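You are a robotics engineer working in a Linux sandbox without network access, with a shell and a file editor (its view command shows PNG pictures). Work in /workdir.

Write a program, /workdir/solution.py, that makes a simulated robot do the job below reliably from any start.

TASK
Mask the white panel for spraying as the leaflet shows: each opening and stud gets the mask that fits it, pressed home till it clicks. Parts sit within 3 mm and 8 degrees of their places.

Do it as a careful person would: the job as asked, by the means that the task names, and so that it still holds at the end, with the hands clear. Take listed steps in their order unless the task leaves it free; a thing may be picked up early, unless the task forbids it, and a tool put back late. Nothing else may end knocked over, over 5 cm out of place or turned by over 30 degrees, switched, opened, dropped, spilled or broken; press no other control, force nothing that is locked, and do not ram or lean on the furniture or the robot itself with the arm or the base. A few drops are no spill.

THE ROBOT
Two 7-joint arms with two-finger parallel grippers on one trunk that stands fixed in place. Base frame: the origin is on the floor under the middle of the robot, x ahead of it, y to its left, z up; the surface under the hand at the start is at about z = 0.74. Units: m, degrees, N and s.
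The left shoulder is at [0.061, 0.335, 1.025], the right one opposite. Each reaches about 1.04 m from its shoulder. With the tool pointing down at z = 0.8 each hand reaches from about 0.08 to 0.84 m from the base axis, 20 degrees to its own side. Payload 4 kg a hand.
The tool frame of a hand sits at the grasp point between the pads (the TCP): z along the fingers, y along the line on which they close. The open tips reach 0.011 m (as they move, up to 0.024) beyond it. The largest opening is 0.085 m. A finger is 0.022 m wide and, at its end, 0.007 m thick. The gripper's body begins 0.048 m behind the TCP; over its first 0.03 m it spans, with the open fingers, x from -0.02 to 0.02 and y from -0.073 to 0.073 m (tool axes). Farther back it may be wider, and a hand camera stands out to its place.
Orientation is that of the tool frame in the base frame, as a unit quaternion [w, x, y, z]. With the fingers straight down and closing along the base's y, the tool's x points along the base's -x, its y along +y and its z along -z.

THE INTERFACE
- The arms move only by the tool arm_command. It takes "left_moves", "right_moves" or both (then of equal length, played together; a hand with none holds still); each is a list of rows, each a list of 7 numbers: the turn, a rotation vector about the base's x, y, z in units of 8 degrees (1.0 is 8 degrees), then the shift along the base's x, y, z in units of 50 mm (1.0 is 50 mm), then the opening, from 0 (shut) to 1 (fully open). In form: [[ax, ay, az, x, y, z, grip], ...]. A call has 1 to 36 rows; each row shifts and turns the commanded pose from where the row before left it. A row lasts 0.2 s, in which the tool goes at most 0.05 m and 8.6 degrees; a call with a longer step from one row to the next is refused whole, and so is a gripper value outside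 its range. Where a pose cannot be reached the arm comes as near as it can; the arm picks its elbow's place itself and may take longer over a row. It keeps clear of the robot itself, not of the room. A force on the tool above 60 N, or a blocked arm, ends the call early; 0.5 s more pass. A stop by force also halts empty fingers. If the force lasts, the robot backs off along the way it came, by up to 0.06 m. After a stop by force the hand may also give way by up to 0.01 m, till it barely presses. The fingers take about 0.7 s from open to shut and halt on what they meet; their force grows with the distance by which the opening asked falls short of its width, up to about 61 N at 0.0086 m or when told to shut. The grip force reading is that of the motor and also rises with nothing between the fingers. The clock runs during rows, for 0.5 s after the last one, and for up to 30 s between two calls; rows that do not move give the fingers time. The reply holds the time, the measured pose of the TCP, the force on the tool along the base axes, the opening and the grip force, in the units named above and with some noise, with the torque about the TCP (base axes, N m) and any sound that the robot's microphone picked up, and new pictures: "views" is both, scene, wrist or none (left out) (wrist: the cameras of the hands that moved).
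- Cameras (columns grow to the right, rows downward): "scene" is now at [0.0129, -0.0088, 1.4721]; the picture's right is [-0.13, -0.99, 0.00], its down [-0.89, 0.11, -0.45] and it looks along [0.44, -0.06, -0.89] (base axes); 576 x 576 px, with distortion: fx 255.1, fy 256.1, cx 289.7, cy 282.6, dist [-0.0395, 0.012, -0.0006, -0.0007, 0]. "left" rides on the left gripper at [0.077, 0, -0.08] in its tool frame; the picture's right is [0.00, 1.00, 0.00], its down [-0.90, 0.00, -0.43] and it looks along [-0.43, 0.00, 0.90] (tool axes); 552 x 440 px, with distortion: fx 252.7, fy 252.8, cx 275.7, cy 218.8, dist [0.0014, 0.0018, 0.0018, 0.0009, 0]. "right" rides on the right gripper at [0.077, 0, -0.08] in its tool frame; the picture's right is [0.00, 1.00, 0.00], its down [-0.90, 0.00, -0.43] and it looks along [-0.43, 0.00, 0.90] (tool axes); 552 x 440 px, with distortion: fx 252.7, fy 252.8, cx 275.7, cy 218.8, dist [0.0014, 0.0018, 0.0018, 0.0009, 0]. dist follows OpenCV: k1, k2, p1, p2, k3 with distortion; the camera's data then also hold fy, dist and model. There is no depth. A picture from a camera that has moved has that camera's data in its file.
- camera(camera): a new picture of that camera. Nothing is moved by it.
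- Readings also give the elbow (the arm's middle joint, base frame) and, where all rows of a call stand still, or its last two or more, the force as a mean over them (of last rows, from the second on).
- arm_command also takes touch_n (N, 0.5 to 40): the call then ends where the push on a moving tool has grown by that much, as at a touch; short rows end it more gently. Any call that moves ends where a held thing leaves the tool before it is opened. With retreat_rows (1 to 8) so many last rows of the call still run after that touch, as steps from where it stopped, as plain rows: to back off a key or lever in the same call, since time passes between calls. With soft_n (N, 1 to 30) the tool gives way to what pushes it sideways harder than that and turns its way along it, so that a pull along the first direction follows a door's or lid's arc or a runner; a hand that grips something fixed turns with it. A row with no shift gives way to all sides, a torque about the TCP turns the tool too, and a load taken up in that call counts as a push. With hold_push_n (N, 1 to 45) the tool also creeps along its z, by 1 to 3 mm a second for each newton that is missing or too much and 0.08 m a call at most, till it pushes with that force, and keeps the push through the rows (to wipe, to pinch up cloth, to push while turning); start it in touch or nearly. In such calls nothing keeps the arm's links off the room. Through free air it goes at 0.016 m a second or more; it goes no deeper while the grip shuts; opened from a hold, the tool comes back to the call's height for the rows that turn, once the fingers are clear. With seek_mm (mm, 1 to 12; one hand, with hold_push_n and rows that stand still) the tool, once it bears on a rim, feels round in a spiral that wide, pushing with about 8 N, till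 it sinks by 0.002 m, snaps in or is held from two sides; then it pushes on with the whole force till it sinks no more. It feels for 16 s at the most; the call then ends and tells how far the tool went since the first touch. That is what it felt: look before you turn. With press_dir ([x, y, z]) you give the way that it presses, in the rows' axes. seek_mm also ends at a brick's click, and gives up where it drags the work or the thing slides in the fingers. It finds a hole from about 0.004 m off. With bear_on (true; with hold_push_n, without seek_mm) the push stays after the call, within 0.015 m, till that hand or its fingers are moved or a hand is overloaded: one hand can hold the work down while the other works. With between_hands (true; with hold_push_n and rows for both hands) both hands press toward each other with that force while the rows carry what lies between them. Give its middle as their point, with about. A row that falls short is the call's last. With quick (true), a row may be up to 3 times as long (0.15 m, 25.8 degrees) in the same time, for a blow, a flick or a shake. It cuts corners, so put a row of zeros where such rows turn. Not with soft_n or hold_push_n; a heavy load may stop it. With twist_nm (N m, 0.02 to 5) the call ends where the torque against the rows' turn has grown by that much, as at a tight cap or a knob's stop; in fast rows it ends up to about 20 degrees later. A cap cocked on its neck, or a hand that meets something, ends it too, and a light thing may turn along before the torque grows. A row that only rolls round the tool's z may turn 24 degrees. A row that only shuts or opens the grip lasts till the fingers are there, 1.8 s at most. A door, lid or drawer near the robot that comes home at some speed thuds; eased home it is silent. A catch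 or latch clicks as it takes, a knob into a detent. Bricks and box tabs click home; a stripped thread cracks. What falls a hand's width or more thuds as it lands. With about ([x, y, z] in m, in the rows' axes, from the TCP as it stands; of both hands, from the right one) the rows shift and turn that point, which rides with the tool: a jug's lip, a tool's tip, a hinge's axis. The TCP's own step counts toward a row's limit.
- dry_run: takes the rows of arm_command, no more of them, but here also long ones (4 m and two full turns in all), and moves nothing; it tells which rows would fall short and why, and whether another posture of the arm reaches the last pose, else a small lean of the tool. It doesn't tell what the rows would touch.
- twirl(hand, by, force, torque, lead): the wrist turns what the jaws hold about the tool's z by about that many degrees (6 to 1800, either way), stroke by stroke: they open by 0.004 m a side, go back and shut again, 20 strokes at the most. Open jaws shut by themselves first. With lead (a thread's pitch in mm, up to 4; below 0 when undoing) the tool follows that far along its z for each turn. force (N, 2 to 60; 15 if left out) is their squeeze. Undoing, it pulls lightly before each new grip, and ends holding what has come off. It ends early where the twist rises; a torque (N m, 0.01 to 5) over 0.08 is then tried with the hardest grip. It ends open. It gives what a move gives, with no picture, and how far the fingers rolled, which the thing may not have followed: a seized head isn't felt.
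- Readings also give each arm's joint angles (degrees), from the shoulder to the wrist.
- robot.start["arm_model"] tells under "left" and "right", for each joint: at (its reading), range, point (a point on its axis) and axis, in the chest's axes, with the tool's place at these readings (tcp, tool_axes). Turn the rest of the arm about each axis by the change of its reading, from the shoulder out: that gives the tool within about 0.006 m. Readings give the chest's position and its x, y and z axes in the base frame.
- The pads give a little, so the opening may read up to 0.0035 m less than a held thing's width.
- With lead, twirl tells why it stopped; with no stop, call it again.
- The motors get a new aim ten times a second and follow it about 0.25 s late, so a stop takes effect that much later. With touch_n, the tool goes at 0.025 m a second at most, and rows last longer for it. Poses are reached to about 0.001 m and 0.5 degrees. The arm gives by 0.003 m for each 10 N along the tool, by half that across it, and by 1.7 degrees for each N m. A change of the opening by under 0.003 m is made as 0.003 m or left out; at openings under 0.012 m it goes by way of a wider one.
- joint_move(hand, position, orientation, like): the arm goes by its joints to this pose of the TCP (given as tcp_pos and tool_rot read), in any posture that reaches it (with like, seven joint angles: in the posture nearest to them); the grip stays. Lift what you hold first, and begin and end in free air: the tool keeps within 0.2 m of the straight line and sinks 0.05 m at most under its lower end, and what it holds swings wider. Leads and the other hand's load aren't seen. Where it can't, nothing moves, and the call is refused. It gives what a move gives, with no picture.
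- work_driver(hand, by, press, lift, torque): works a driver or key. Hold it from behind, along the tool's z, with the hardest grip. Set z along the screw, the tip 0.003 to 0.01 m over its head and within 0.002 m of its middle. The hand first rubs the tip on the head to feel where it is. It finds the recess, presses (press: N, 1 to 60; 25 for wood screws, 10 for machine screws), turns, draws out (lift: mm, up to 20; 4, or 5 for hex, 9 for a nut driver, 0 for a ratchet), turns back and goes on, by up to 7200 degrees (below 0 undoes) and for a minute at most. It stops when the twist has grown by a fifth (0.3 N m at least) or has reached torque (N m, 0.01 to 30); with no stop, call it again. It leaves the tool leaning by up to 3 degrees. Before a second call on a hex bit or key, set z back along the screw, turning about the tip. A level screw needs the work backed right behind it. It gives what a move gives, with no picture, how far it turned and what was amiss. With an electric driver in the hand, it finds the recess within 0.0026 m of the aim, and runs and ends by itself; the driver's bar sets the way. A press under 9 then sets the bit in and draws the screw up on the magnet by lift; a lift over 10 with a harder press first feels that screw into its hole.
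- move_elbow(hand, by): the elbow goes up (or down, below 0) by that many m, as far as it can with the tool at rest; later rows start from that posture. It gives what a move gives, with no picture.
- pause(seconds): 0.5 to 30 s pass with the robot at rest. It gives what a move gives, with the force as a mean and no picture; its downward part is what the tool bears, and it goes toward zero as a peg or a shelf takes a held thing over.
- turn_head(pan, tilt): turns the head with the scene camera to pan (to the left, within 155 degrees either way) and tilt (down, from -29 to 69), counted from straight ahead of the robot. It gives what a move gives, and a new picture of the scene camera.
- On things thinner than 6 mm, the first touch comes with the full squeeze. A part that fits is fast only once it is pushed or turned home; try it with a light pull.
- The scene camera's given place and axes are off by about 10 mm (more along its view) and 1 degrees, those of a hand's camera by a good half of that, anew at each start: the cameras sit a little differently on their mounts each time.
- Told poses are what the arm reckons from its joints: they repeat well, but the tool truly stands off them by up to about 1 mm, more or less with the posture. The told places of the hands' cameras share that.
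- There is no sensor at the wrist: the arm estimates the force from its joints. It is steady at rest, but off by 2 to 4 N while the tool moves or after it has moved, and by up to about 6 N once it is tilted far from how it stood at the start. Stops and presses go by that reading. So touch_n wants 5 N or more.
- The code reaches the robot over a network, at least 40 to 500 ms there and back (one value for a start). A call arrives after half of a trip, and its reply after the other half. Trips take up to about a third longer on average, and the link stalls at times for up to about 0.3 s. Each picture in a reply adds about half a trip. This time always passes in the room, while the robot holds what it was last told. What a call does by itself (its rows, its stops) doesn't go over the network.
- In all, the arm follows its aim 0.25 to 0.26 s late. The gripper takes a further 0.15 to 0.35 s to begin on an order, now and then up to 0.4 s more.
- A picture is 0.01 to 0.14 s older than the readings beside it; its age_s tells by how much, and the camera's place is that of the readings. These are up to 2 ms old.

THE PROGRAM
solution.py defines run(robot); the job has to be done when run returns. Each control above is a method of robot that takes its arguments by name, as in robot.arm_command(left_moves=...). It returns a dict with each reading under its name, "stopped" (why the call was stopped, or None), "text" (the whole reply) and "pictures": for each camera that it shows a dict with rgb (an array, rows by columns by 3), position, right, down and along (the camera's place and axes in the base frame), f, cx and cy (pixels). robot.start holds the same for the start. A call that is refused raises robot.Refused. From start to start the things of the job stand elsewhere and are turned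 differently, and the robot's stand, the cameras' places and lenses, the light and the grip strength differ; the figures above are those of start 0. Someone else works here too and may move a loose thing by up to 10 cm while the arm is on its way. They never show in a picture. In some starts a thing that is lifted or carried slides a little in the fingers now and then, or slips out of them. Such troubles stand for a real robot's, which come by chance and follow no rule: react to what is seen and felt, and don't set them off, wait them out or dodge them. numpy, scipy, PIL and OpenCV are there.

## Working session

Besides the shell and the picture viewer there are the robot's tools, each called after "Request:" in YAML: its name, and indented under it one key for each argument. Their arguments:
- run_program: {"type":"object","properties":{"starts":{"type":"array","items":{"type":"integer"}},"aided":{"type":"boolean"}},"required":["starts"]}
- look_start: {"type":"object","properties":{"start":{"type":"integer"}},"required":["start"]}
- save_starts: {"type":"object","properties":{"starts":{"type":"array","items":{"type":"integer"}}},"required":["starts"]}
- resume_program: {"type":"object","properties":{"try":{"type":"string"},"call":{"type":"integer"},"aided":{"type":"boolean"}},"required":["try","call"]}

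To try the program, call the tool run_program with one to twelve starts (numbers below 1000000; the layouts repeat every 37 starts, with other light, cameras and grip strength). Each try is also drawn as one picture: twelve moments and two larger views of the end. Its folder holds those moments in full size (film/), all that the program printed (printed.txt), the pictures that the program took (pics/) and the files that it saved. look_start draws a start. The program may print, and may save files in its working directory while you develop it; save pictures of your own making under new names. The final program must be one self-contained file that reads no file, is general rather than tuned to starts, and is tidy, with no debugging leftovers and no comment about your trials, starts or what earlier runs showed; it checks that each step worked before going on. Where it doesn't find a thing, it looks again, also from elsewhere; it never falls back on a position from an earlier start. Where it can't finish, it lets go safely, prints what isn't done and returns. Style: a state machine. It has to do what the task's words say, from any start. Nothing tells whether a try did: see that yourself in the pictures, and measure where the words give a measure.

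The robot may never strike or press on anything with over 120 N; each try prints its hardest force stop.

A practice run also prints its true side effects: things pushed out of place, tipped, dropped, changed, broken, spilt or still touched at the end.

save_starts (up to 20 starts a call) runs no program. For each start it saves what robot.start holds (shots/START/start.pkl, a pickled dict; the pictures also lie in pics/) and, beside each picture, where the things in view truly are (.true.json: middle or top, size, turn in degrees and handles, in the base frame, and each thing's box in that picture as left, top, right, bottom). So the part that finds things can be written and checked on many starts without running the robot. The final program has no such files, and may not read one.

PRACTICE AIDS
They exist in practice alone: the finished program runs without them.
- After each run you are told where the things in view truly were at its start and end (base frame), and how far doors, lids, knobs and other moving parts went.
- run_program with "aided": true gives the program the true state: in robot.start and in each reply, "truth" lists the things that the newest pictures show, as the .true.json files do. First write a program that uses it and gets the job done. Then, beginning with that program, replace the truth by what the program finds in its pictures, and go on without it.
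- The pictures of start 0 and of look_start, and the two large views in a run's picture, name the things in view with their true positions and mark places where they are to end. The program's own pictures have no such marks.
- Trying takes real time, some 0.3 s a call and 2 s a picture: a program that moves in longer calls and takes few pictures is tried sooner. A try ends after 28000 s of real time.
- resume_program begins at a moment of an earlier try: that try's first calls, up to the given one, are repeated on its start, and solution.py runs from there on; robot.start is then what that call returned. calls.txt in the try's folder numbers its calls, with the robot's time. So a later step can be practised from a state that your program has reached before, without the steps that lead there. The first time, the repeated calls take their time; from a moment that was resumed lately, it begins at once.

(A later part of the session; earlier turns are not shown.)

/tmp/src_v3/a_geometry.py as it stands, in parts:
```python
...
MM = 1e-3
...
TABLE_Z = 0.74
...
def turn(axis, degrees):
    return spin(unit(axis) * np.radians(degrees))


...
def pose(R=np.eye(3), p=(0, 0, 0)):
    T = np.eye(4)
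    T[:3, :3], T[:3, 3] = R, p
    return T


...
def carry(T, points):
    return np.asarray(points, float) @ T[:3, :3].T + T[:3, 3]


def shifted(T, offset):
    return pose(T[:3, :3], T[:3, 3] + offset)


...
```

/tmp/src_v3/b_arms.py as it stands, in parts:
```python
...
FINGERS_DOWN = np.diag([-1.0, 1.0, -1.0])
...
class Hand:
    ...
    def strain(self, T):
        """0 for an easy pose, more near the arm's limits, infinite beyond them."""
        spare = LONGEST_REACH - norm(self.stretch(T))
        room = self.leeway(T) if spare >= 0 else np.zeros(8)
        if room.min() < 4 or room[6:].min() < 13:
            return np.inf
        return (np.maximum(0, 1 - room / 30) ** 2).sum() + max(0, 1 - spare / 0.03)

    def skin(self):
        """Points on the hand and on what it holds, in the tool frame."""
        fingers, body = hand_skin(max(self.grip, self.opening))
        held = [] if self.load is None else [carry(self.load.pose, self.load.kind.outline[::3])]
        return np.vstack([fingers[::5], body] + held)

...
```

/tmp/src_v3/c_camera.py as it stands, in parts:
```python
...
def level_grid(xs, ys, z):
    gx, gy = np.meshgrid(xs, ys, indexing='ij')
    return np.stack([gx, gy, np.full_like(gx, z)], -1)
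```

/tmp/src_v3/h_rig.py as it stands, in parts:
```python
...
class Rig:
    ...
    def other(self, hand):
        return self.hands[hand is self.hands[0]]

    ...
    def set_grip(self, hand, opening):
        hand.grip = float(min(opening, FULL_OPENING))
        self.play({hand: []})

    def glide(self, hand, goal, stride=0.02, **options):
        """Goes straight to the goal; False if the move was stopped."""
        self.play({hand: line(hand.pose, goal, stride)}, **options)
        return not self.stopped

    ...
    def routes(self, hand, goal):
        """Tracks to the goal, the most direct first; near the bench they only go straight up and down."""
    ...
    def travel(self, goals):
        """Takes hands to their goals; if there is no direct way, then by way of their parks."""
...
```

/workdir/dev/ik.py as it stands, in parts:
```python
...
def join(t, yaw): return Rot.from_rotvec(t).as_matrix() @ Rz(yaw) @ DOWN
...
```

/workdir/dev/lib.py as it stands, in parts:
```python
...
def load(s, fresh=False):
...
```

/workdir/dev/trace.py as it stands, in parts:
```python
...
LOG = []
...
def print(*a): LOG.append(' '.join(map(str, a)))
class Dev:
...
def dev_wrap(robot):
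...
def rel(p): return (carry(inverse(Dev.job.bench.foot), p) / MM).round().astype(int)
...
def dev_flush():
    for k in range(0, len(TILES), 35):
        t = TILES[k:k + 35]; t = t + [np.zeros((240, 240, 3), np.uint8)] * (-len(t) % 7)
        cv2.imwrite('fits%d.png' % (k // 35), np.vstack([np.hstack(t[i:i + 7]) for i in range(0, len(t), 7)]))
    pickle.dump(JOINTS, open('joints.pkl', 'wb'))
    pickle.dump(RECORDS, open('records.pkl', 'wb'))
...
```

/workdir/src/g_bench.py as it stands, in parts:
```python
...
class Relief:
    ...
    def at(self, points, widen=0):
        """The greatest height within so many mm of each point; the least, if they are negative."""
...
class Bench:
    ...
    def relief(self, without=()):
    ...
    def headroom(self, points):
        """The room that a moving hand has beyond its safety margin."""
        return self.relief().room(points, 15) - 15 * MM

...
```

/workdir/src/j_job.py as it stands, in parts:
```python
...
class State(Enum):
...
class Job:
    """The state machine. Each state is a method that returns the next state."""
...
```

View /tmp/last.png

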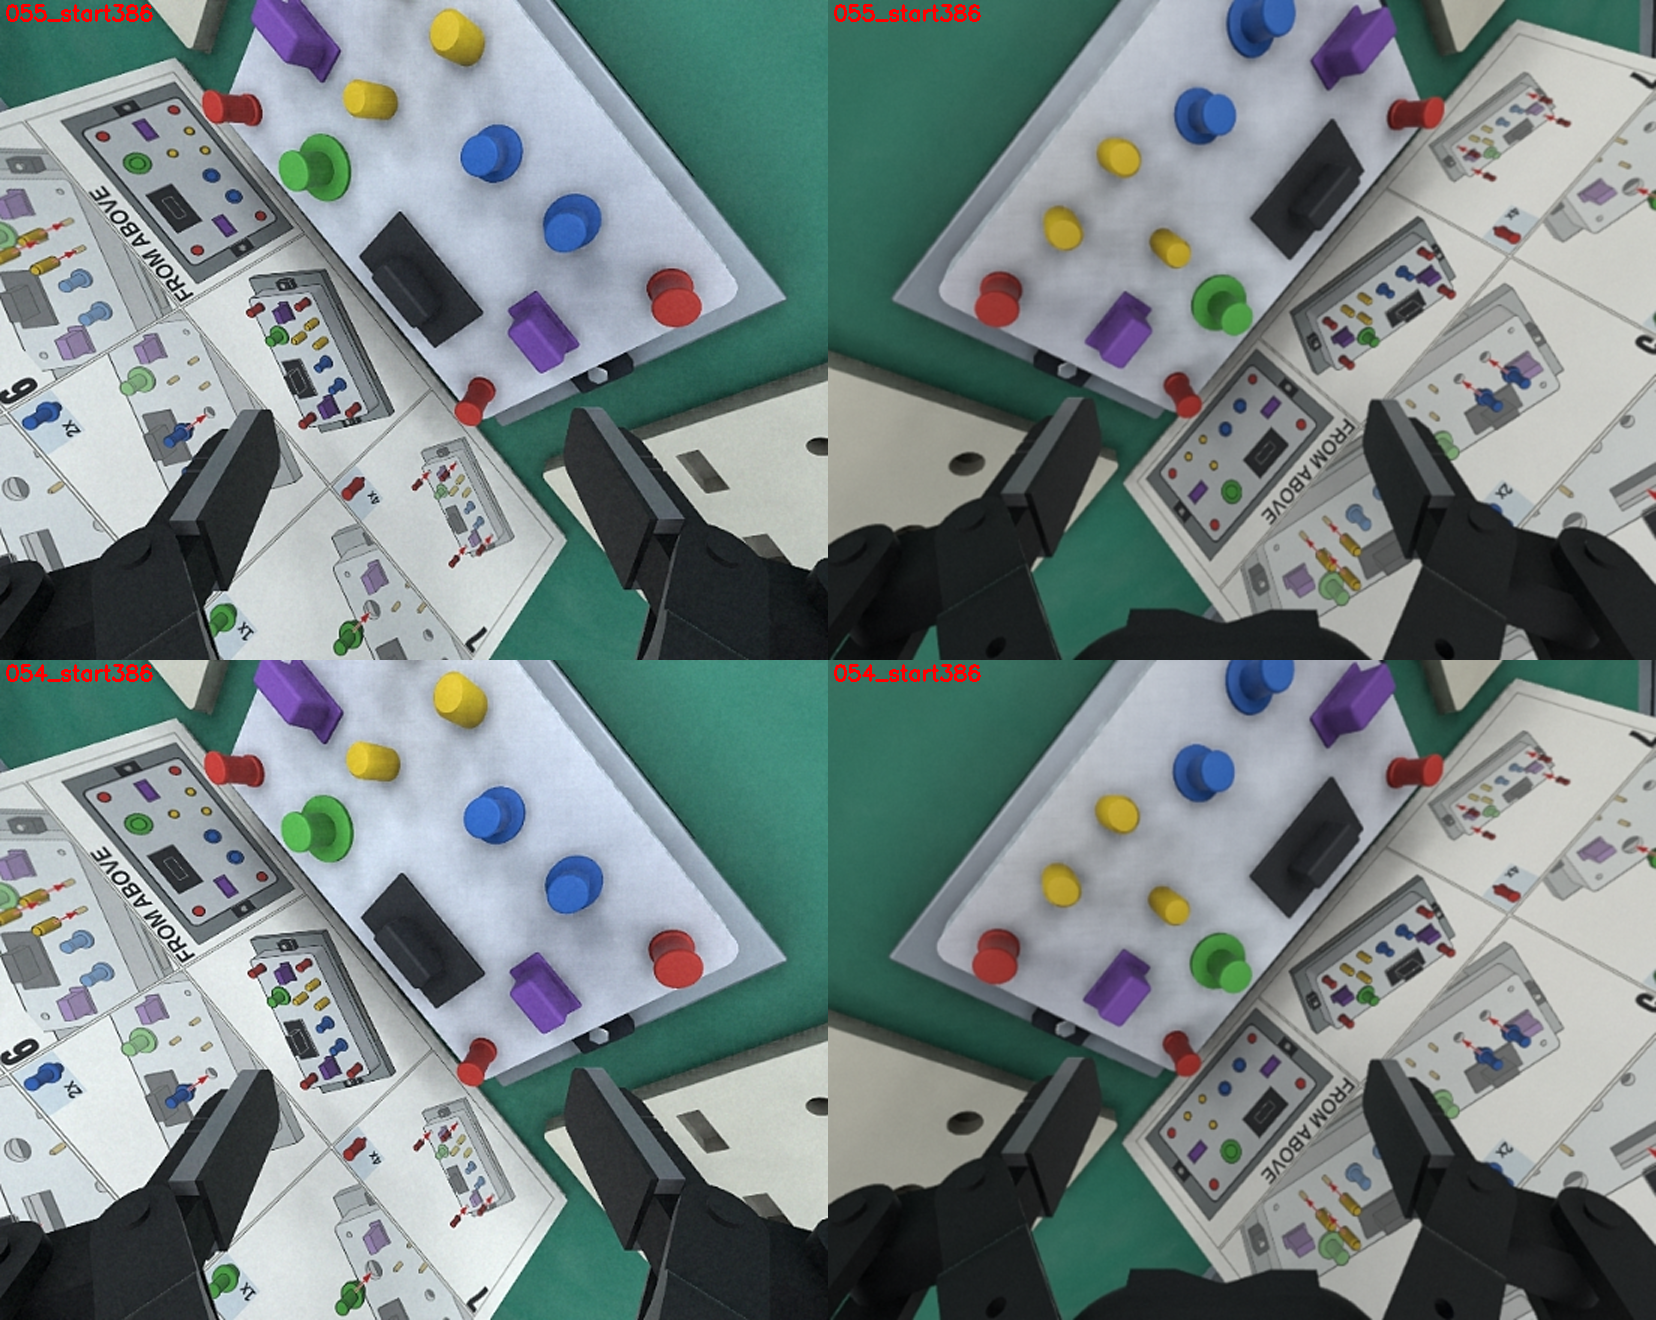

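```bash
cd /workdir; cp -r src /tmp/src_v4; dev/build.sh final; cp solution.py dev/final_v4.py; cat dev/build.sh dev/pocket.py dev/crooked.py; cat src/b_arms.py | sed -n 1,185p
```

```text
2187 solution.py
#!/bin/bash
cd /workdir
if [ "$1" = final ]; then cat src/*.py > solution.py; else cat src/*.py dev/trace.py $1 > solution.py; fi
python3 -c "compile(open('solution.py').read(),'s','exec'); exec(open('solution.py').read())" && wc -l solution.py


# ================= DEV: pocket practice =================
rng = np.random.default_rng()
class PocketJob(Job):
    rounds = 0
    KIND = property(lambda self: KINDS[5] if self.rounds < 6 or self.phase == 0 else CAP)
    phase = 0
    @property
    def next_kind(self): return self.KIND
    def choose(self):
        b = self.bench
        if self.rounds >= ROUNDS: return State.FINISH
        centre = b.point(0.045, 0.225, 0.01)
        masks = sorted((m for m in b.loose if m.kind is self.KIND), key=lambda m: norm(m.middle - centre))
        inside = norm(masks[0].middle - centre) < 0.035
        self.planner = Planner(self.rig, self.KIND); self.detours = 0
        if inside:
            self.rounds += 1; self.to_pocket = False
            print('ROUND', self.rounds, rel(masks[0].middle), masks[0].axis)
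            for self.only_to_move in (False, True):
                self.chosen = self.planner.pick(masks[:1], self.failures, self.only_to_move)
                if self.chosen: break
            else:
                print('NO ROOM'); return State.SURVEY
            print('   sink', self.chosen.grip.sink, 'move', self.only_to_move)
            self.only_to_move = True if self.only_to_move else False
            return State.PICK
        self.failures = []; self.to_pocket = True; self.only_to_move = False
        m = min(masks, key=lambda m: norm(m.middle - b.point(-0.125, 0.03)))
        self.rig.hands, keep = self.rig.hands, self.rig.hands
        best = None
        for cost, hand, grip, tool in self.planner.reachable(m, [], False):
            if hand.name == 'left' and angle(tool[:3, 2], -Z) < 12 and grip in foot_grips(self.KIND) and np.isfinite(hand.strain(tool)):
                t, o = self.planner.opening_for(m, grip, tool)
                if np.isfinite(t): best = Pick(cost, hand, m, grip, tool, o); break
        self.chosen = best
        return State.PICK if best else State.FINISH
    def dispatch(self):
        if not self.to_pocket:
            print('   LIFTED', self.carrier.opening / MM, self.carrier.squeeze); self.failures = []; self.phase = int(self.rounds >= 6)
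            return State.SET_DOWN
        rig, b, hand = self.rig, self.bench, self.carrier
        m = hand.load
        for _ in range(200):
            yaw = rng.choice([90, -90]) + rng.uniform(-1, 1) ** 3 * 50
            now = hand.pose @ m.pose
            R = turn(Z, yaw - np.degrees(np.arctan2(now[1, 2], now[0, 2]))) @ hand.pose[:3, :3]
            p = b.point(0.045 + rng.uniform(-0.008, 0.008), 0.225 + rng.uniform(-0.017, 0.017), 0.0235)
            T = pose(R, p - R @ m.middle)
            pts = carry(inverse(b.foot) @ T @ m.pose, m.kind.outline)
            if np.isfinite(hand.strain(T)) and clears(b.relief(), T, 0.024, 1) and (abs(pts[:, :2] - (0.045, 0.225)) < (0.015, 0.029)).all(): break
        rig.travel({hand: T})
        rig.let_go(hand, 40 * MM * Z)
        return State.SURVEY
    def survey(self):
        return Job.survey(self)
ROUNDS = 1
def run(robot):
    t0 = time.time()
    try: PocketJob(dev_wrap(robot)).run()
    finally:
        dev_flush(); open('log.txt', 'w').write('\n'.join(LOG) + '\n')

_measure = Job.measure_load
def measure_load(self, hand, views, sideways):
    seen, S = _measure(self, hand, views, sideways)
    if Dev.state == 'seat' and seen.kind in KINDS[:2] and (seen.kind, len(self.bench.seated)) not in DONE:
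        DONE.append((seen.kind, len(self.bench.seated)))
        a = np.random.RandomState(int(abs(hand.pose[2, 3]) * 1e6)).choice([-5, -4, 4, 5]); print('    INJECT', a)
        m = hand.load.pose[:3, 3]
        hand.load.pose = pose(p=m) @ pose(turn(Y, a)) @ pose(p=-m) @ hand.load.pose
    return seen, S
DONE = []
Job.measure_load = measure_load
_choose = Job.choose
def choose(self):
    return State.FINISH if len(self.bench.seated) >= 2 else _choose(self)
Job.choose = choose
_pd = Rig.press_down
def press_down(self, hand, home, rim, dab=False):
    global PUSHES
    PUSHES = (12,) if hand.load is not None else (22, 34, 45)
    return _pd(self, hand, home, rim, dab)
Rig.press_down = press_down


# ---------------------------------------------------------------- grippers and arms

FULL_OPENING = 0.085
CAMERA_SEAT = np.array([0.077, 0, -0.08])
FINGERS_DOWN = np.diag([-1.0, 1.0, -1.0])
UPPER_ARM, FOREARM, WRIST_TO_TCP = 0.4207, 0.3144, 0.3095
LONGEST_REACH, SWIVEL = 0.722, np.radians(20)
JOINT_LIMITS = np.array([175, 126, 175, 145, 175, 117, 175.0])
PAD_HALF_WIDTH = 11 * MM


def tip_depth(opening):
    """How far the finger tips reach beyond the TCP; they swing on a parallel linkage."""
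    swung = 0.037 - (FULL_OPENING - opening) / 2
    return np.sqrt(0.0575 ** 2 - swung ** 2) - 0.033


def hand_boxes(opening):
    """The hand as boxes (low corner, high corner) in the tool frame, from the pads backwards."""
    y, tip = opening / 2 / MM, tip_depth(opening) / MM
    finger = [(-11, y, tip - 37.5, 11, y + 7, tip),
              (-8, y + 7, tip - 36, 8, y + 13.5, tip - 6),
              (-16, y, tip - 46, 16, y + 16, tip - 32),
              (-18, y, tip - 62, 18, max(y + 34, 48), tip - 42)]
    boxes = []
    for x0, y0, z0, x1, y1, z1 in finger:
        boxes += [(x0, y0, z0, x1, y1, z1), (x0, -y1, z0, x1, -y0, z1)]
    span = min(73, 65 + y / 4)
    boxes += [(-20, -span, -80, 20, span, -45), (-22, -44, -102, 22, 44, -80),
              (62, -21, -118, 101, 21, -82), (-56, -20, -128, -28, 20, -83),
              (-38, -38, -240, 38, 38, -100), (-48, -48, -350, 48, 48, -240)]
    return np.array(boxes).reshape(-1, 2, 3) * MM


def box_skin(box, spacing):
    """Points on the faces of a box."""
    ticks = [np.linspace(lo, hi, int(np.ceil((hi - lo) / spacing)) + 1) for lo, hi in box.T]
    grid = np.stack(np.meshgrid(*ticks, indexing='ij'), -1).reshape(-1, 3)
    return grid[((grid == box[0]) | (grid == box[1])).any(1)]


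@lru_cache(None)
def skins(opening_mm):
    spacings = [3.7, 3.7, 5.4, 5.4] + [12] * 2 + [18] * 6 + [30] * 2
    points = [box_skin(box, s * MM) for box, s in zip(hand_boxes(opening_mm * MM), spacings)]
    return np.vstack(points[:4]), np.vstack(points[4:])


def hand_skin(opening):
    """Points on the fingers, and points on the rest of the hand, in the tool frame."""
    return skins(round(min(opening, FULL_OPENING) / MM))


def finger_corners(opening):
    """The corners of the pads' and their brackets' ends, in the tool frame."""
    y, tip = opening / 2, tip_depth(min(opening, FULL_OPENING))
    ends = ((11 * MM, y, tip), (11 * MM, y + 7 * MM, tip), (8 * MM, y + 13.5 * MM, tip - 6 * MM), (0, y + 4 * MM, tip))
    return [(a * x, b * y, z) for x, y, z in ends for a in (1, -1) for b in (1, -1)]


def box_distance(points, boxes):
    """The least distance from any of the points to any of the boxes."""
    outside = np.maximum(np.maximum(boxes[:, 0] - points[:, None], points[:, None] - boxes[:, 1]), 0)
    return float(np.sqrt((outside ** 2).sum(-1).min()))


def lean_and_yaw(R):
    """Splits a tool orientation into its lean (a rotation vector) and its turn about the vertical."""
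    lean = swing(-Z, R[:, 2])
    camera_side = -(lean.T @ R)[:, 0]
    return rotvec(lean), float(np.arctan2(camera_side[1], camera_side[0]))


def blend(A, B, winding=0):
    """Tool poses from A (left out) to B in steps that one row can take."""
    (lean0, yaw0), (lean1, yaw1) = lean_and_yaw(A[:3, :3]), lean_and_yaw(B[:3, :3])
    yaw = (yaw1 - yaw0 + np.pi) % (2 * np.pi) - np.pi + 2 * np.pi * winding
    count = max(1, int(np.ceil(max(gap(A, B)[0] / 0.045, np.hypot(yaw, norm(lean1 - lean0)) / np.radians(8)))))
    return [pose(spin(lean0 + u * (lean1 - lean0)) @ spin(Z * (yaw0 + u * yaw)) @ FINGERS_DOWN,
                 A[:3, 3] + u * (B[:3, 3] - A[:3, 3])) for u in np.arange(1, count + 1) / count]


def line(A, B, stride):
    """Tool poses from A (left out) straight to B, at most stride m and one row's turn apart."""
    distance, degrees = gap(A, B)
    count = max(1, int(np.ceil(max(distance / stride, degrees / 8.4))))
    w = rotvec(B[:3, :3] @ A[:3, :3].T)
    return [pose(spin(u * w) @ A[:3, :3], A[:3, 3] + u * (B[:3, 3] - A[:3, 3]))
            for u in np.arange(1, count + 1) / count]


class Hand:
    """One arm: its readings, what it was told, what it holds, and its kinematics."""

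    def __init__(self, name, reply):
        self.name = name
        self.side = 1 if name == 'left' else -1
        self.shoulder = np.array([0.06, 0.33 * self.side, 1.0247])
        self.mount_error, self.white = np.eye(4), np.full(3, 210.0)
        self.load, self.stuck = None, False
        self.read(reply)
        self.grip = min(self.opening, FULL_OPENING)
        self.park = pose(turn(Z, 50 * self.side) @ FINGERS_DOWN, (0.40, 0.40 * self.side, 0.96))

    def read(self, reply):
        w, x, y, z = reply[self.name + '_tool_rot']
        self.pose = pose(Rotation.from_quat([x, y, z, w]).as_matrix(), reply[self.name + '_tcp_pos'])
        self.opening = reply[self.name + '_opening']
        self.squeeze = reply[self.name + '_grasp_force']
        self.joints = np.array(reply[self.name + '_joint angles'])
        self.elbow = np.array(reply[self.name + '_elbow'])

    def stretch(self, T):
        """From the shoulder to the wrist, with the tool at T."""
        return T[:3, 3] - WRIST_TO_TCP * T[:3, 2] - self.shoulder

    def pulled_in(self, T):
        stretch = self.stretch(T)
        if norm(stretch) <= LONGEST_REACH:
            return T
        level = stretch * (1, 1, 0)
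        return shifted(T, level * (np.sqrt(LONGEST_REACH ** 2 - stretch[2] ** 2) / norm(level) - 1))

    def links(self, T):
        """The upper arm and the forearm with the tool at T and the elbow a little out from its highest place."""
        stretch = self.stretch(T)
        length = np.clip(norm(stretch), 0.15, UPPER_ARM + FOREARM - 1e-4)
        along = unit(stretch)
        up = unit(Z - along[2] * along)
        out = self.side * np.array([-along[1], along[0], 0]) / np.hypot(*along[:2])
        foot = (UPPER_ARM ** 2 - FOREARM ** 2 + length ** 2) / (2 * length)
        upper = foot * along + np.sqrt(UPPER_ARM ** 2 - foot ** 2) * (np.cos(SWIVEL) * up + np.sin(SWIVEL) * out)
        return upper, length * along - upper

    def posture(self, T):
        """The usual joint angles with the tool at T."""
        frame, angles = np.eye(3), []
        for link in (*self.links(T), T[:3, 2]):
            x, y, z = frame.T @ link
            roll, bend = np.arctan2(y, x), np.arctan2(np.hypot(x, y), z)
            frame = frame @ spin(Z * roll) @ spin(Y * bend)
            angles += [roll * self.side, bend]
        x, y, _ = frame.T @ -T[:3, 0]
        angles[0] *= -1
        return np.degrees(angles + [np.arctan2(y, x) * self.side])

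    def bending(self, goal):
        """The track on which only the three wrist joints move, to these angles."""
        def wrist(angles):
            return pose(turn(Z, angles[0] * self.side) @ turn(Y, angles[1]) @ turn(Z, angles[2] * self.side + 180))

        start = self.joints[4:]
        forearm = backed(self.pose, WRIST_TO_TCP) @ inverse(wrist(start))
        return [backed(forearm @ wrist(angles), -WRIST_TO_TCP) for angles in np.linspace(start, goal, 21)[1:]]

    def contorted(self):
        """Whether the wrist or an idle shoulder has flipped, the wrist is wound round, or a joint is at its end."""
        flipped = self.joints[5] < 0 or self.joints[1] < -20 and self.load is None
        winding = (self.joints - self.posture(self.pose))[[4, 6]].sum()
        return flipped or abs(winding) > 180 or (abs(self.joints) > JOINT_LIMITS - 1).any()

    def leeway(self, T):
        """The degrees that each joint has left at T, and those that keep the wrist from flipping over."""
        joints = self.posture(T)
        flip = joints[5] * (1 if abs(joints[4]) < 90 else abs(np.sin(np.radians(joints[4]))))
        return np.append(JOINT_LIMITS - abs(joints), flip)

    def strain(self, T):
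        """0 for an easy pose, more near the arm's limits, infinite beyond them."""
        spare = LONGEST_REACH - norm(self.stretch(T))
        room = self.leeway(T) if spare >= 0 else np.zeros(8)
        if room.min() < 4 or room[6:].min() < 13:
            return np.inf
        return (np.maximum(0, 1 - room / 30) ** 2).sum() + max(0, 1 - spare / 0.03)

    def skin(self):
        """Points on the hand and on what it holds, in the tool frame."""
        fingers, body = hand_skin(max(self.grip, self.opening))
        held = [] if self.load is None else [carry(self.load.pose, self.load.kind.outline[::3])]
        return np.vstack([fingers[::5], body] + held)

    def grips_something(self):
        return self.opening > 4 * MM and self.squeeze > 1.5
```

```bash
cd /workdir; cat > dev/topple.py <<'EOF'


# ================= DEV: window mask topple practice =================
ROUNDS = 3
rng = np.random.default_rng()
class ToppleJob(Job):
    rounds = 0
    def choose(self):
        return State.FINISH if self.bench.seated else Job.choose(self)
    def seat(self):
        if self.rounds >= ROUNDS: return Job.seat(self)
        self.rounds += 1
        rig, b, hand = self.rig, self.bench, self.carrier
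        spots = carry(b.foot, level_grid(np.arange(-0.14, -0.09, 0.01), np.arange(-0.15, 0.16, 0.01), 0)).reshape(-1, 3)
        crowd = sum(b.relief().at(spots, w) > TABLE_Z + MM for w in (22, 30, 40))
        spots = spots[crowd == crowd.min()]
        for _ in range(3000):
            R = turn(Z, rng.uniform(-100, 100)) @ turn(Y, -rng.uniform(60, 95)) @ turn(Z, rng.uniform(-180, 180)) @ FINGERS_DOWN
            T = pose(R, spots[rng.integers(len(spots))] + Z * rng.uniform(0.07, 0.13))
            if np.isfinite(hand.strain(T)) and b.headroom(carry(T, hand.skin())) > 0 and any(rig.routes(hand, T)): break
        print('ROUND', self.rounds, 'drop from', rel(T[:3, 3]), 'axis', (T @ hand.load.pose)[:3, 2], 'detours', self.detours)
        idle = rig.other(hand)
        rig.travel({hand: T, idle: idle.park})
        rig.set_grip(hand, 0.06); hand.load = None
        rig.glide(hand, shifted(hand.pose, 0.05 * Z))
        self.failures, self.detours = [], 0
        return State.SURVEY
def run(robot):
    t0 = time.time()
    try: ToppleJob(dev_wrap(robot)).run()
    finally:
        dev_flush(); print('END calls %d seated %d' % (Dev.calls, len(Dev.job.bench.seated))); open('log.txt', 'w').write('\n'.join(LOG) + '\n')
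EOF
dev/build.sh dev/topple.py
```

```text
2350 solution.py
```

Request:
run_program:
  starts: [380,383,386,390,391,394]
  aided: true

```text
start 380: the program ran to its end; ended at 330 s after 151 calls; force stops 0; side effects: none; picture: runs/056_start380/film.png
truly, at the start (base frame, m): window mask middle [0.594, 0.22, 0.755], turned -91.0 degrees; slot mask middle [0.418, 0.106, 0.748], turned 16.0 degrees; slot mask middle [0.478, -0.092, 0.748], turned 127.0 degrees; large masking plug middle [0.398, -0.249, 0.757], turned 82.0 degrees; medium masking plug middle [0.422, 0.005, 0.749], turned 160.0 degrees; medium masking plug middle [0.409, -0.431, 0.749], turned -140.0 degrees; masking cap middle [0.675, -0.302, 0.749], turned 38.0 degrees; masking cap middle [0.428, -0.327, 0.746], turned 16.0 degrees; masking cap middle [0.502, -0.279, 0.76], turned 28.0 degrees; small masking plug middle [0.477, -0.002, 0.747], turned -2.0 degrees; small masking plug middle [0.453, -0.195, 0.747], turned -37.0 degrees; small masking plug middle [0.417, -0.127, 0.747], turned -66.0 degrees; small masking plug middle [0.483, -0.052, 0.747], turned 59.0 degrees; sample cover middle [0.485, 0.36, 0.755], turned 0.0 degrees; leaflet middle [0.784, -0.1, 0.873], turned -90.0 degrees; retaining ring middle [0.49, -0.51, 0.748], turned 90.0 degrees
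truly, at the end (base frame, m): window mask middle [0.611, -0.07, 0.79], turned 90.0 degrees; slot mask middle [0.418, 0.106, 0.748], turned 16.0 degrees; slot mask middle [0.478, -0.092, 0.748], turned 127.0 degrees; large masking plug middle [0.397, -0.249, 0.757], turned 82.0 degrees; medium masking plug middle [0.42, 0.004, 0.749], turned 174.0 degrees; medium masking plug middle [0.409, -0.431, 0.749], turned -140.0 degrees; masking cap middle [0.675, -0.302, 0.749], turned 38.0 degrees; masking cap middle [0.428, -0.327, 0.746], turned 16.0 degrees; masking cap middle [0.502, -0.279, 0.76], turned 28.0 degrees; small masking plug middle [0.483, 0.024, 0.747], turned -123.0 degrees; small masking plug middle [0.425, -0.249, 0.747], turned -126.0 degrees; small masking plug middle [0.417, -0.127, 0.747], turned -66.0 degrees; small masking plug middle [0.485, -0.059, 0.747], turned -32.0 degrees; sample cover middle [0.485, 0.36, 0.755], turned 0.0 degrees; brown mailer right inner wall middle [0.365, 0.443, 0.741], turned to 0.0 degrees (shut 90.0, open 0.0); brown mailer right wall top middle [0.365, 0.475, 0.741], turned to 0.0 degrees (shut 90.0, open 0.0)
truly, parts that move: brown mailer right inner wall turns from 90 (shut) to 0 (open) degrees: 0 at the start, 0 to 0 on the way, 0 at the end; brown mailer right wall top turns from 90 (shut) to 0 (open) degrees: 0 at the start, 0 to 0 on the way, 0 at the end

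start 383: the program ran to its end; ended at 317 s after 153 calls; force stops 0; side effects: none; picture: runs/056_start383/film.png
truly, at the start (base frame, m): window mask middle [0.412, 0.062, 0.755], turned 92.0 degrees; slot mask middle [0.663, 0.275, 0.748], turned 49.0 degrees; slot mask middle [0.51, 0.29, 0.748], turned 161.0 degrees; large masking plug middle [0.417, -0.148, 0.757], turned 131.0 degrees; medium masking plug middle [0.482, -0.046, 0.749], turned 143.0 degrees; medium masking plug middle [0.737, -0.24, 0.749], turned -3.0 degrees; masking cap middle [0.476, -0.13, 0.746], turned 75.0 degrees; masking cap middle [0.706, -0.324, 0.746], turned -17.0 degrees; masking cap middle [0.509, -0.356, 0.746], turned -118.0 degrees; small masking plug middle [0.477, 0.032, 0.747], turned -152.0 degrees; small masking plug middle [0.397, -0.079, 0.747], turned -99.0 degrees; small masking plug middle [0.412, 0.141, 0.747], turned 151.0 degrees; small masking plug middle [0.478, 0.106, 0.747], turned -15.0 degrees; sample cover middle [0.485, 0.41, 0.755], turned 0.0 degrees; retaining ring middle [0.49, -0.46, 0.748], turned 90.0 degrees
truly, at the end (base frame, m): window mask middle [0.611, -0.02, 0.79], turned 90.0 degrees; slot mask middle [0.663, 0.275, 0.748], turned 49.0 degrees; slot mask middle [0.51, 0.29, 0.748], turned 161.0 degrees; large masking plug middle [0.417, -0.148, 0.757], turned 131.0 degrees; medium masking plug middle [0.482, -0.046, 0.749], turned 143.0 degrees; medium masking plug middle [0.737, -0.24, 0.749], turned -3.0 degrees; masking cap middle [0.491, -0.125, 0.746], turned 0.0 degrees; masking cap middle [0.706, -0.324, 0.746], turned -17.0 degrees; masking cap middle [0.509, -0.356, 0.746], turned -118.0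 degrees; small masking plug middle [0.437, 0.031, 0.747], turned -165.0 degrees; small masking plug middle [0.397, -0.079, 0.747], turned -99.0 degrees; small masking plug middle [0.412, 0.141, 0.747], turned 151.0 degrees; small masking plug middle [0.478, 0.106, 0.747], turned -15.0 degrees; sample cover middle [0.485, 0.41, 0.755], turned 0.0 degrees; retaining ring middle [0.49, -0.46, 0.748], turned 90.0 degrees; brown mailer right inner wall middle [0.365, 0.493, 0.741], turned to 0.0 degrees (shut 90.0, open 0.0)
truly, parts that move: brown mailer right inner wall turns from 90 (shut) to 0 (open) degrees: 0 at the start, 0 to 0 on the way, 0 at the end; brown mailer right wall top turns from 90 (shut) to 0 (open) degrees: 0 at the start, 0 to 0 on the way, 0 at the end

start 386: the program ran to its end; ended at 419 s after 188 calls; force stops 0; side effects: none; picture: runs/056_start386/film.png
truly, at the start (base frame, m): window mask middle [0.556, 0.14, 0.755], turned 0.0 degrees; slot mask middle [0.555, 0.049, 0.748], turned -83.0 degrees; slot mask middle [0.644, 0.145, 0.748], turned 117.0 degrees; large masking plug middle [0.63, -0.117, 0.757], turned -125.0 degrees; medium masking plug middle [0.572, -0.328, 0.749], turned 171.0 degrees; medium masking plug middle [0.566, -0.123, 0.749], turned -19.0 degrees; masking cap middle [0.582, -0.025, 0.746], turned 134.0 degrees; masking cap middle [0.551, -0.175, 0.746], turned -119.0 degrees; masking cap middle [0.73, -0.2, 0.76], turned 10.0 degrees; small masking plug middle [0.614, 0.084, 0.747], turned 41.0 degrees; small masking plug middle [0.687, 0.159, 0.747], turned -14.0 degrees; small masking plug middle [0.845, 0.306, 0.747], turned 156.0 degrees; small masking plug middle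 [0.54, -0.01, 0.747], turned -127.0 degrees; retaining ring middle [0.64, -0.41, 0.748], turned 90.0 degrees; sample cover middle [0.635, 0.46, 0.755], turned 0.0 degrees; air cap middle [0.64, -0.49, 0.758], turned -90.0 degrees
truly, at the end (base frame, m): window mask middle [0.761, 0.03, 0.79], turned -90.0 degrees; slot mask middle [0.553, 0.049, 0.748], turned -87.0 degrees; slot mask middle [0.644, 0.145, 0.748], turned 117.0 degrees; large masking plug middle [0.63, -0.117, 0.757], turned -125.0 degrees; medium masking plug middle [0.572, -0.328, 0.749], turned 171.0 degrees; medium masking plug middle [0.566, -0.123, 0.749], turned -19.0 degrees; masking cap middle [0.551, -0.175, 0.746], turned -119.0 degrees; small masking plug middle [0.619, 0.084, 0.747], turned -51.0 degrees; small masking plug middle [0.687, 0.159, 0.747], turned -14.0 degrees; small masking plug middle [0.845, 0.306, 0.747], turned 156.0 degrees; small masking plug middle [0.54, -0.01, 0.747], turned -127.0 degrees; brown mailer right inner wall middle [0.515, 0.544, 0.741], turned to 0.0 degrees (shut 90.0, open 0.0); brown mailer right wall top middle [0.515, 0.575, 0.741], turned to 0.0 degrees (shut 90.0, open 0.0); brown mailer right front ear middle [0.428, 0.614, 0.741], turned to -0.0 degrees (shut 90.0, open 0.0); sample cover middle [0.635, 0.46, 0.755], turned 0.0 degrees; retaining ring middle [0.64, -0.41, 0.748], turned 90.0 degrees
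truly, parts that move: brown mailer right inner wall turns from 90 (shut) to 0 (open) degrees: 0 at the start, 0 to 0 on the way, 0 at the end; brown mailer right wall top turns from 90 (shut) to 0 (open) degrees: 0 at the start, 0 to 0 on the way, 0 at the end; brown mailer right front ear turns from 90 (shut) to 0 (open) degrees: -0 at the start, -0 to -0 on the way, -0 at the end

start 390: the program ran to its end; ended at 172 s after 91 calls; force stops 0; side effects: none; picture: runs/056_start390/film.png
truly, at the start (base frame, m): window mask middle [0.56, 0.29, 0.755], turned 81.0 degrees; slot mask middle [0.439, 0.037, 0.748], turned 151.0 degrees; slot mask middle [0.445, 0.108, 0.748], turned -112.0 degrees; large masking plug middle [0.472, -0.167, 0.757], turned 61.0 degrees; medium masking plug middle [0.736, -0.377, 0.749], turned 89.0 degrees; medium masking plug middle [0.456, -0.272, 0.749], turned -65.0 degrees; masking cap middle [0.537, -0.284, 0.76], turned 111.0 degrees; masking cap middle [0.444, -0.072, 0.746], turned -103.0 degrees; masking cap middle [0.562, -0.393, 0.746], turned 131.0 degrees; small masking plug middle [0.578, 0.11, 0.747], turned -173.0 degrees; small masking plug middle [0.537, 0.029, 0.747], turned -125.0 degrees; small masking plug middle [0.511, -0.034, 0.747], turned -54.0 degrees; small masking plug middle [0.656, 0.283, 0.747], turned -174.0 degrees; sample cover middle [0.535, 0.41, 0.755], turned 0.0 degrees; brown mailer right inner wall middle [0.415, 0.493, 0.741], turned to 0.0 degrees (shut 90.0, open 0.0); brown mailer right wall top middle [0.415, 0.525, 0.741], turned to 0.0 degrees (shut 90.0, open 0.0)
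truly, at the end (base frame, m): window mask middle [0.499, -0.091, 0.755], turned -69.0 degrees; slot mask middle [0.439, 0.037, 0.748], turned 151.0 degrees; slot mask middle [0.445, 0.108, 0.748], turned -112.0 degrees; large masking plug middle [0.475, -0.168, 0.757], turned 46.0 degrees; medium masking plug middle [0.736, -0.377, 0.749], turned 89.0 degrees; medium masking plug middle [0.456, -0.272, 0.749], turned -65.0 degrees; masking cap middle [0.537, -0.284, 0.76], turned 111.0 degrees; masking cap middle [0.444, -0.072, 0.746], turned -103.0 degrees; masking cap middle [0.562, -0.393, 0.746], turned 131.0 degrees; small masking plug middle [0.578, 0.11, 0.747], turned -173.0 degrees; small masking plug middle [0.537, 0.029, 0.747], turned -125.0 degrees; small masking plug middle [0.511, -0.034, 0.747], turned -54.0 degrees; small masking plug middle [0.656, 0.283, 0.747], turned -174.0 degrees; retaining ring middle [0.54, -0.46, 0.748], turned 90.0 degrees; air cap middle [0.54, -0.54, 0.758], turned -90.0 degrees; leaflet middle [0.824, -0.052, 0.873], turned -90.0 degrees
truly, parts that move: brown mailer right inner wall turns from 90 (shut) to 0 (open) degrees: 0 at the start, 0 to 0 on the way, 0 at the end; brown mailer right wall top turns from 90 (shut) to 0 (open) degrees: 0 at the start, 0 to 0 on the way, 0 at the end

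start 391: the program ran to its end; ended at 408 s after 204 calls; force stops 0; side effects: none; picture: runs/056_start391/film.png
truly, at the start (base frame, m): window mask middle [0.402, 0.296, 0.755], turned 53.0 degrees; slot mask middle [0.421, 0.084, 0.748], turned 69.0 degrees; slot mask middle [0.65, 0.316, 0.748], turned 142.0 degrees; large masking plug middle [0.556, -0.365, 0.757], turned -129.0 degrees; medium masking plug middle [0.474, -0.325, 0.749], turned 80.0 degrees; medium masking plug middle [0.733, -0.233, 0.749], turned 151.0 degrees; masking cap middle [0.399, -0.267, 0.746], turned 73.0 degrees; masking cap middle [0.535, -0.125, 0.76], turned -62.0 degrees; masking cap middle [0.439, -0.058, 0.746], turned 97.0 degrees; small masking plug middle [0.558, 0.144, 0.747], turned -174.0 degrees; small masking plug middle [0.425, 0.138, 0.747], turned 138.0 degrees; small masking plug middle [0.733, 0.296, 0.747], turned -135.0 degrees; small masking plug middle [0.466, -0.131, 0.747], turned -11.0 degrees; retaining ring middle [0.49, -0.41, 0.748], turned 90.0 degrees; clogged nozzle middle [0.6, -0.437, 0.762], turned 90.0 degrees; new nozzle middle [0.6, -0.483, 0.762], turned 90.0 degrees
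truly, at the end (base frame, m): window mask middle [0.611, 0.03, 0.79], turned 90.0 degrees; slot mask middle [0.421, 0.084, 0.748], turned 69.0 degrees; slot mask middle [0.65, 0.316, 0.748], turned 142.0 degrees; large masking plug middle [0.556, -0.365, 0.757], turned -129.0 degrees; medium masking plug middle [0.474, -0.325, 0.749], turned 80.0 degrees; medium masking plug middle [0.733, -0.233, 0.749], turned 151.0 degrees; masking cap middle [0.399, -0.267, 0.746], turned 73.0 degrees; masking cap middle [0.535, -0.125, 0.76], turned -62.0 degrees; masking cap middle [0.437, -0.057, 0.746], turned -172.0 degrees; small masking plug middle [0.558, 0.144, 0.747], turned -174.0 degrees; small masking plug middle [0.425, 0.138, 0.747], turned 138.0 degrees; small masking plug middle [0.733, 0.296, 0.747], turned -135.0 degrees; small masking plug middle [0.466, -0.131, 0.747], turned -11.0 degrees; sample cover middle [0.485, 0.46, 0.755], turned 0.0 degrees; retaining ring middle [0.49, -0.41, 0.748], turned 90.0 degrees; air cap middle [0.49, -0.49, 0.758], turned -90.0 degrees
truly, parts that move: brown mailer right inner wall turns from 90 (shut) to 0 (open) degrees: 0 at the start, 0 to 0 on the way, 0 at the end; brown mailer right wall top turns from 90 (shut) to 0 (open) degrees: 0 at the start, 0 to 0 on the way, 0 at the end

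start 394: the program ran to its end; ended at 450 s after 205 calls; force stops 0; side effects: none; picture: runs/056_start394/film.png
truly, at the start (base frame, m): window mask middle [0.385, 0.104, 0.755], turned 53.0 degrees; slot mask middle [0.546, 0.354, 0.748], turned -2.0 degrees; slot mask middle [0.442, -0.001, 0.748], turned 35.0 degrees; large masking plug middle [0.45, -0.3, 0.757], turned 106.0 degrees; medium masking plug middle [0.502, -0.295, 0.749], turned 77.0 degrees; medium masking plug middle [0.471, 0.072, 0.749], turned 141.0 degrees; masking cap middle [0.53, -0.094, 0.746], turned -34.0 degrees; masking cap middle [0.444, -0.093, 0.746], turned 71.0 degrees; masking cap middle [0.449, -0.244, 0.746], turned 176.0 degrees; small masking plug middle [0.405, 0.337, 0.747], turned 56.0 degrees; small masking plug middle [0.401, 0.171, 0.747], turned 176.0 degrees; small masking plug middle [0.539, 0.202, 0.747], turned 166.0 degrees; small masking plug middle [0.465, 0.121, 0.747], turned 44.0 degrees; retaining ring middle [0.49, -0.36, 0.748], turned 90.0 degrees; clogged nozzle middle [0.6, -0.387, 0.762], turned 90.0 degrees; air cap middle [0.49, -0.44, 0.758], turned -90.0 degrees
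truly, at the end (base frame, m): window mask middle [0.611, 0.08, 0.79], turned -90.0 degrees; slot mask middle [0.546, 0.354, 0.748], turned -2.0 degrees; slot mask middle [0.442, -0.001, 0.748], turned 35.0 degrees; large masking plug middle [0.45, -0.3, 0.757], turned 106.0 degrees; medium masking plug middle [0.502, -0.295, 0.749], turned 77.0 degrees; medium masking plug middle [0.471, 0.072, 0.749], turned 141.0 degrees; masking cap middle [0.53, -0.094, 0.746], turned -34.0 degrees; masking cap middle [0.444, -0.093, 0.746], turned 71.0 degrees; masking cap middle [0.449, -0.244, 0.746], turned 176.0 degrees; small masking plug middle [0.405, 0.337, 0.747], turned 56.0 degrees; small masking plug middle [0.396, 0.162, 0.747], turned -112.0 degrees; small masking plug middle [0.539, 0.202, 0.747], turned 166.0 degrees; small masking plug middle [0.492, 0.099, 0.747], turned 172.0 degrees; air cap middle [0.49, -0.44, 0.758], turned -90.0 degrees; retaining ring middle [0.49, -0.36, 0.748], turned 90.0 degrees; sample cover middle [0.485, 0.51, 0.755], turned 0.0 degrees
truly, parts that move: brown mailer right inner wall turns from 90 (shut) to 0 (open) degrees: 0 at the start, 0 to 0 on the way, 0 at the end; brown mailer right wall top turns from 90 (shut) to 0 (open) degrees: 0 at the start, 0 to 0 on the way, 0 at the end
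```

```bash
cd /workdir; for s in 380 383 386 390 391 394; do echo "== $s"; grep -v "^    reg\|^    fit\|^    found\|UNFLIP\|JOINT" runs/056_start$s/log.txt | cut -c1-130; done
```

```text
== 380
[0 0s] LOCATE 
[19 25s] PICK black [ 19 319  15] tilt 0 left cost 0.7 lean 0 pitch 0 w 11 gap 4.0 
ROUND 1 drop from [-140   50  126] axis [-1.  -0.2  0. ] detours 0
[30 60s] SURVEY 
[49 86s] PICK black [-125  103   20] tilt 41 right cost 2.1 lean 31 pitch 10 w 31 gap 4.0 
ROUND 2 drop from [-140   60   74] axis [-1.   0.1  0.2] detours 0
[61 131s] SURVEY 
[85 179s] PICK black [-115   83   13] tilt 121 right cost 7.2 lean 41 pitch 80 w 63 gap 1.5 
[93 204s] HAND_OVER right open 59.9 pitch 80
ROUND 3 drop from [-110  -50  106] axis [0.1 0.9 0.5] detours 0
[107 235s] SURVEY 
[127 269s] PICK black [-130  -79   15] tilt 0 right cost 0.5 lean 0 pitch 0 w 11 gap 4.0 
[135 293s] SEAT right open 11.5 pitch 0
    press 8:1.9[0.2,-0.1] 6(-1,-2) o11.8 | 22:1.5[0.2,-0.3] 22(-4,-3) o11.8 | 34:0.8[-0.3,-0.1] 36(-8,-5) o11.8* | 3:0.7[-0.1,-0.1
[150 323s] FINISH 
not done: 2 x slot mask
not done: 1 x large plug
not done: 2 x medium plug
not done: 3 x cap
not done: 4 x small plug
END calls 151 seated 1
== 383
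[0 0s] LOCATE 
[19 22s] PICK black [-163  112   16] tilt 0 left cost 0.5 lean 0 pitch 0 w 11 gap 4.0 
ROUND 1 drop from [-140  120  124] axis [ 0.  1. -0.] detours 0
     heard: thud
[30 53s] SURVEY 
[50 81s] PICK black [-131   81   15] tilt 0 right cost 0.5 lean 0 pitch 0 w 11 gap 4.0 
ROUND 2 drop from [-140   80  123] axis [-0.9  0.4  0. ] detours 0
[61 111s] SURVEY 
[85 152s] PICK black [-165   82   13] tilt 120 right cost 2.1 lean 20 pitch 140 w 63 gap 4.0 
[93 178s] HAND_OVER right open 60.1 pitch 140
ROUND 3 drop from [-110 -130  105] axis [-0.9 -0.5  0. ] detours 0
[106 213s] SURVEY 
[126 240s] PICK black [-106  -56   19] tilt 15 right cost 1.1 lean 5 pitch 10 w 31 gap 4.0 
[134 265s] SEAT right open 30.8 pitch 10
    press 8:1.5[0.5,0.4] 11(-4,-2) o31.9 | 22:-0.1[-0.4,-0.1] 25(-5,-3) o31.9* | 3:-0.0[-0.1,-0.1] 5(-3,-0) o31.9*
[151 302s] FINISH 
not done: 2 x slot mask
not done: 1 x large plug
not done: 2 x medium plug
not done: 3 x cap
not done: 4 x small plug
END calls 153 seated 1
== 386
[0 0s] LOCATE 
[19 24s] PICK black [-169  140   15] tilt 0 left cost 2.0 lean 20 pitch 20 w 31 gap 4.0 
ROUND 1 drop from [-110   20  129] axis [-1.  -0.   0.3] detours 0
[31 67s] SURVEY 
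    text: left hand out of reach, approached as far as the arm can: row 4 (row 4: joint 6, 7 at its end (1 is at the shoulder); sh
[75 152s] PICK black [-137   -3   19] tilt 47 left cost 2.4 lean 27 pitch 20 w 31 gap 4.0 
ROUND 2 drop from [-120   20  109] axis [-0.1  0.9  0.4] detours 0
[88 194s] SURVEY 
[108 227s] PICK black [-142   63   15] tilt 110 right cost 2.7 lean 0 pitch 110 w 63 gap 4.0 
[116 254s] HAND_OVER right open 60.8 pitch 110
ROUND 3 drop from [-110   10   99] axis [-1.  -0.1  0. ] detours 0
[130 290s] SURVEY 
    text: left hand out of reach, approached as far as the arm can: row 10 (row 10: joint 6, 7 at its end (1 is at the shoulder); 
[157 345s] PICK black [-135    3   15] tilt 180 right cost 2.6 lean 0 pitch 180 w 63 gap 4.0 
[163 373s] HAND_OVER right open 60.8 pitch 180
[172 391s] SEAT left open 30.7 pitch 20
    press 8:2.4[-0.1,-0.2] 8(-4,1) o32.0 | 22:0.9[-0.8,0.2] 23(-6,4) o32.0* | 3:0.9[-0.5,0.2] 4(-4,2) o32.0*
[187 415s] FINISH 
not done: 2 x slot mask
not done: 1 x large plug
not done: 2 x medium plug
not done: 3 x cap
not done: 4 x small plug
END calls 188 seated 1
== 390
[0 0s] LOCATE 
[19 22s] PICK black [-65 340  16] tilt 0 left cost 0.8 lean 10 pitch 10 w 11 gap 4.0 
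ROUND 1 drop from [-120  -60  122] axis [-0.   1.   0.1] detours 0
     heard: thud
[30 59s] SURVEY 
[50 88s] PICK black [-149  -77   13] tilt 120 right cost 1.7 lean 0 pitch 120 w 63 gap 4.0 
[56 110s] HAND_OVER right open 60.4 pitch 120
ROUND 2 drop from [-120  -50  112] axis [-0.6 -0.8  0.3] detours 0
[70 139s] SURVEY 
survey: no clear way for the arms
[71 141s] RECOVER 
recover: no clear way for the arms
[72 143s] RECOVER 
recover: no clear way for the arms
[73 145s] RECOVER 
recover: no clear way for the arms
[74 146s] RECOVER 
recover: no clear way for the arms
[75 148s] RECOVER 
recover: no clear way for the arms
[76 149s] RECOVER 
recover: no clear way for the arms
[77 151s] RECOVER 
recover: no clear way for the arms
[78 152s] RECOVER 
recover: no clear way for the arms
[79 154s] RECOVER 
recover: no clear way for the arms
[80 155s] RECOVER 
recover: no clear way for the arms
[81 157s] RECOVER 
recover: no clear way for the arms
[82 158s] RECOVER 
recover: no clear way for the arms
[83 160s] RECOVER 
recover: no clear way for the arms
[84 161s] RECOVER 
recover: no clear way for the arms
[85 163s] RECOVER 
recover: no clear way for the arms
[86 164s] RECOVER 
recover: no clear way for the arms
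[87 166s] RECOVER 
recover: no clear way for the arms
[88 167s] RECOVER 
recover: no clear way for the arms
[89 169s] RECOVER 
recover: no clear way for the arms
[90 170s] RECOVER 
recover: no clear way for the arms
[91 172s] GIVE_UP 
[91 172s] FINISH 
finish: no clear way for the arms
not done: 1 x window mask
not done: 2 x slot mask
not done: 1 x large plug
not done: 2 x medium plug
not done: 3 x cap
not done: 4 x small plug
END calls 91 seated 0
== 391
[0 0s] LOCATE 
[20 23s] PICK black [-172  296   15] tilt 0 left cost 0.6 lean 0 pitch 0 w 11 gap 4.0 
ROUND 1 drop from [-130   20  125] axis [-0.3 -0.8  0.5] detours 0
[29 55s] SURVEY 
[65 110s] PICK black [-111  -40   17] tilt 128 left cost 1.3 lean 10 pitch 118 w 12 gap 4.0 MOVE 
[74 138s] SET_DOWN left open 10.5 pitch 117
[78 146s] SURVEY 
[97 169s] PICK black [-129   -5   13] tilt 120 left cost 1.5 lean 0 pitch 120 w 63 gap 4.0 
[105 196s] HAND_OVER left open 60.5 pitch 120
ROUND 2 drop from [-130   20   98] axis [-1.  -0.   0.2] detours 1
[121 242s] SURVEY 
[140 266s] PICK black [-151    1   13] tilt 120 left cost 1.5 lean 0 pitch 120 w 63 gap 4.0 
[146 291s] HAND_OVER left open 60.5 pitch 120
ROUND 3 drop from [-120   10   92] axis [-0.4 -0.9  0. ] detours 0
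[161 326s] SURVEY 
[180 352s] PICK black [-107   44   18] tilt 6 right cost 0.6 lean 6 pitch 0 w 11 gap 4.0 
[188 376s] SEAT right open 11.5 pitch 0
    press 8:2.3[0.6,0.0] 8(-3,-1) o11.9 | 22:1.1[0.1,-0.3] 23(-4,-2) o11.9* | 3:1.1[0.2,-0.3] 4(-2,-1) o11.9*
[203 401s] FINISH 
not done: 2 x slot mask
not done: 1 x large plug
not done: 2 x medium plug
not done: 3 x cap
not done: 4 x small plug
END calls 204 seated 1
== 394
[0 0s] LOCATE 
[19 25s] PICK black [-190   53   16] tilt 0 left cost 0.5 lean 0 pitch 0 w 11 gap 4.0 
ROUND 1 drop from [-110  120  115] axis [-0.   0.9  0.5] detours 0
[28 56s] SURVEY 
[48 88s] PICK black [-127  136   13] tilt 120 left cost 1.9 lean 0 pitch 120 w 63 gap 4.0 
[56 113s] HAND_OVER left open 60.1 pitch 120
ROUND 2 drop from [-120  110  100] axis [-0.2 -0.9  0.3] detours 0
[70 147s] SURVEY 
[89 177s] PICK black [-100   89   18] tilt 129 left cost 1.2 lean 10 pitch 119 w 11 gap 4.0 MOVE 
[98 207s] SET_DOWN left open 9.9 pitch 118
[102 216s] SURVEY 
[121 243s] PICK black [-110  104   13] tilt 120 left cost 1.7 lean 0 pitch 120 w 63 gap 4.0 
[128 268s] HAND_OVER left open 60.1 pitch 120
ROUND 3 drop from [-120  110  127] axis [-0.9  0.5 -0.2] detours 1
     heard: thud
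[144 317s] SURVEY 
[180 377s] PICK black [-98  76  20] tilt 36 left cost 1.9 lean 16 pitch 20 w 31 gap 4.0 
[186 402s] SEAT left open 30.4 pitch 20
    press 8:1.7[-0.6,-0.6] 9(-2,1) o31.9 | 22:1.6[-0.6,-0.6] 24(-5,4) o31.9 | 34:0.3[-1.2,-0.1] 38(-7,4) o31.9* | 3:0.3[-0.9,-0.1]
[203 437s] FINISH 
not done: 2 x slot mask
not done: 1 x large plug
not done: 2 x medium plug
not done: 3 x cap
not done: 4 x small plug
END calls 205 seated 1
```

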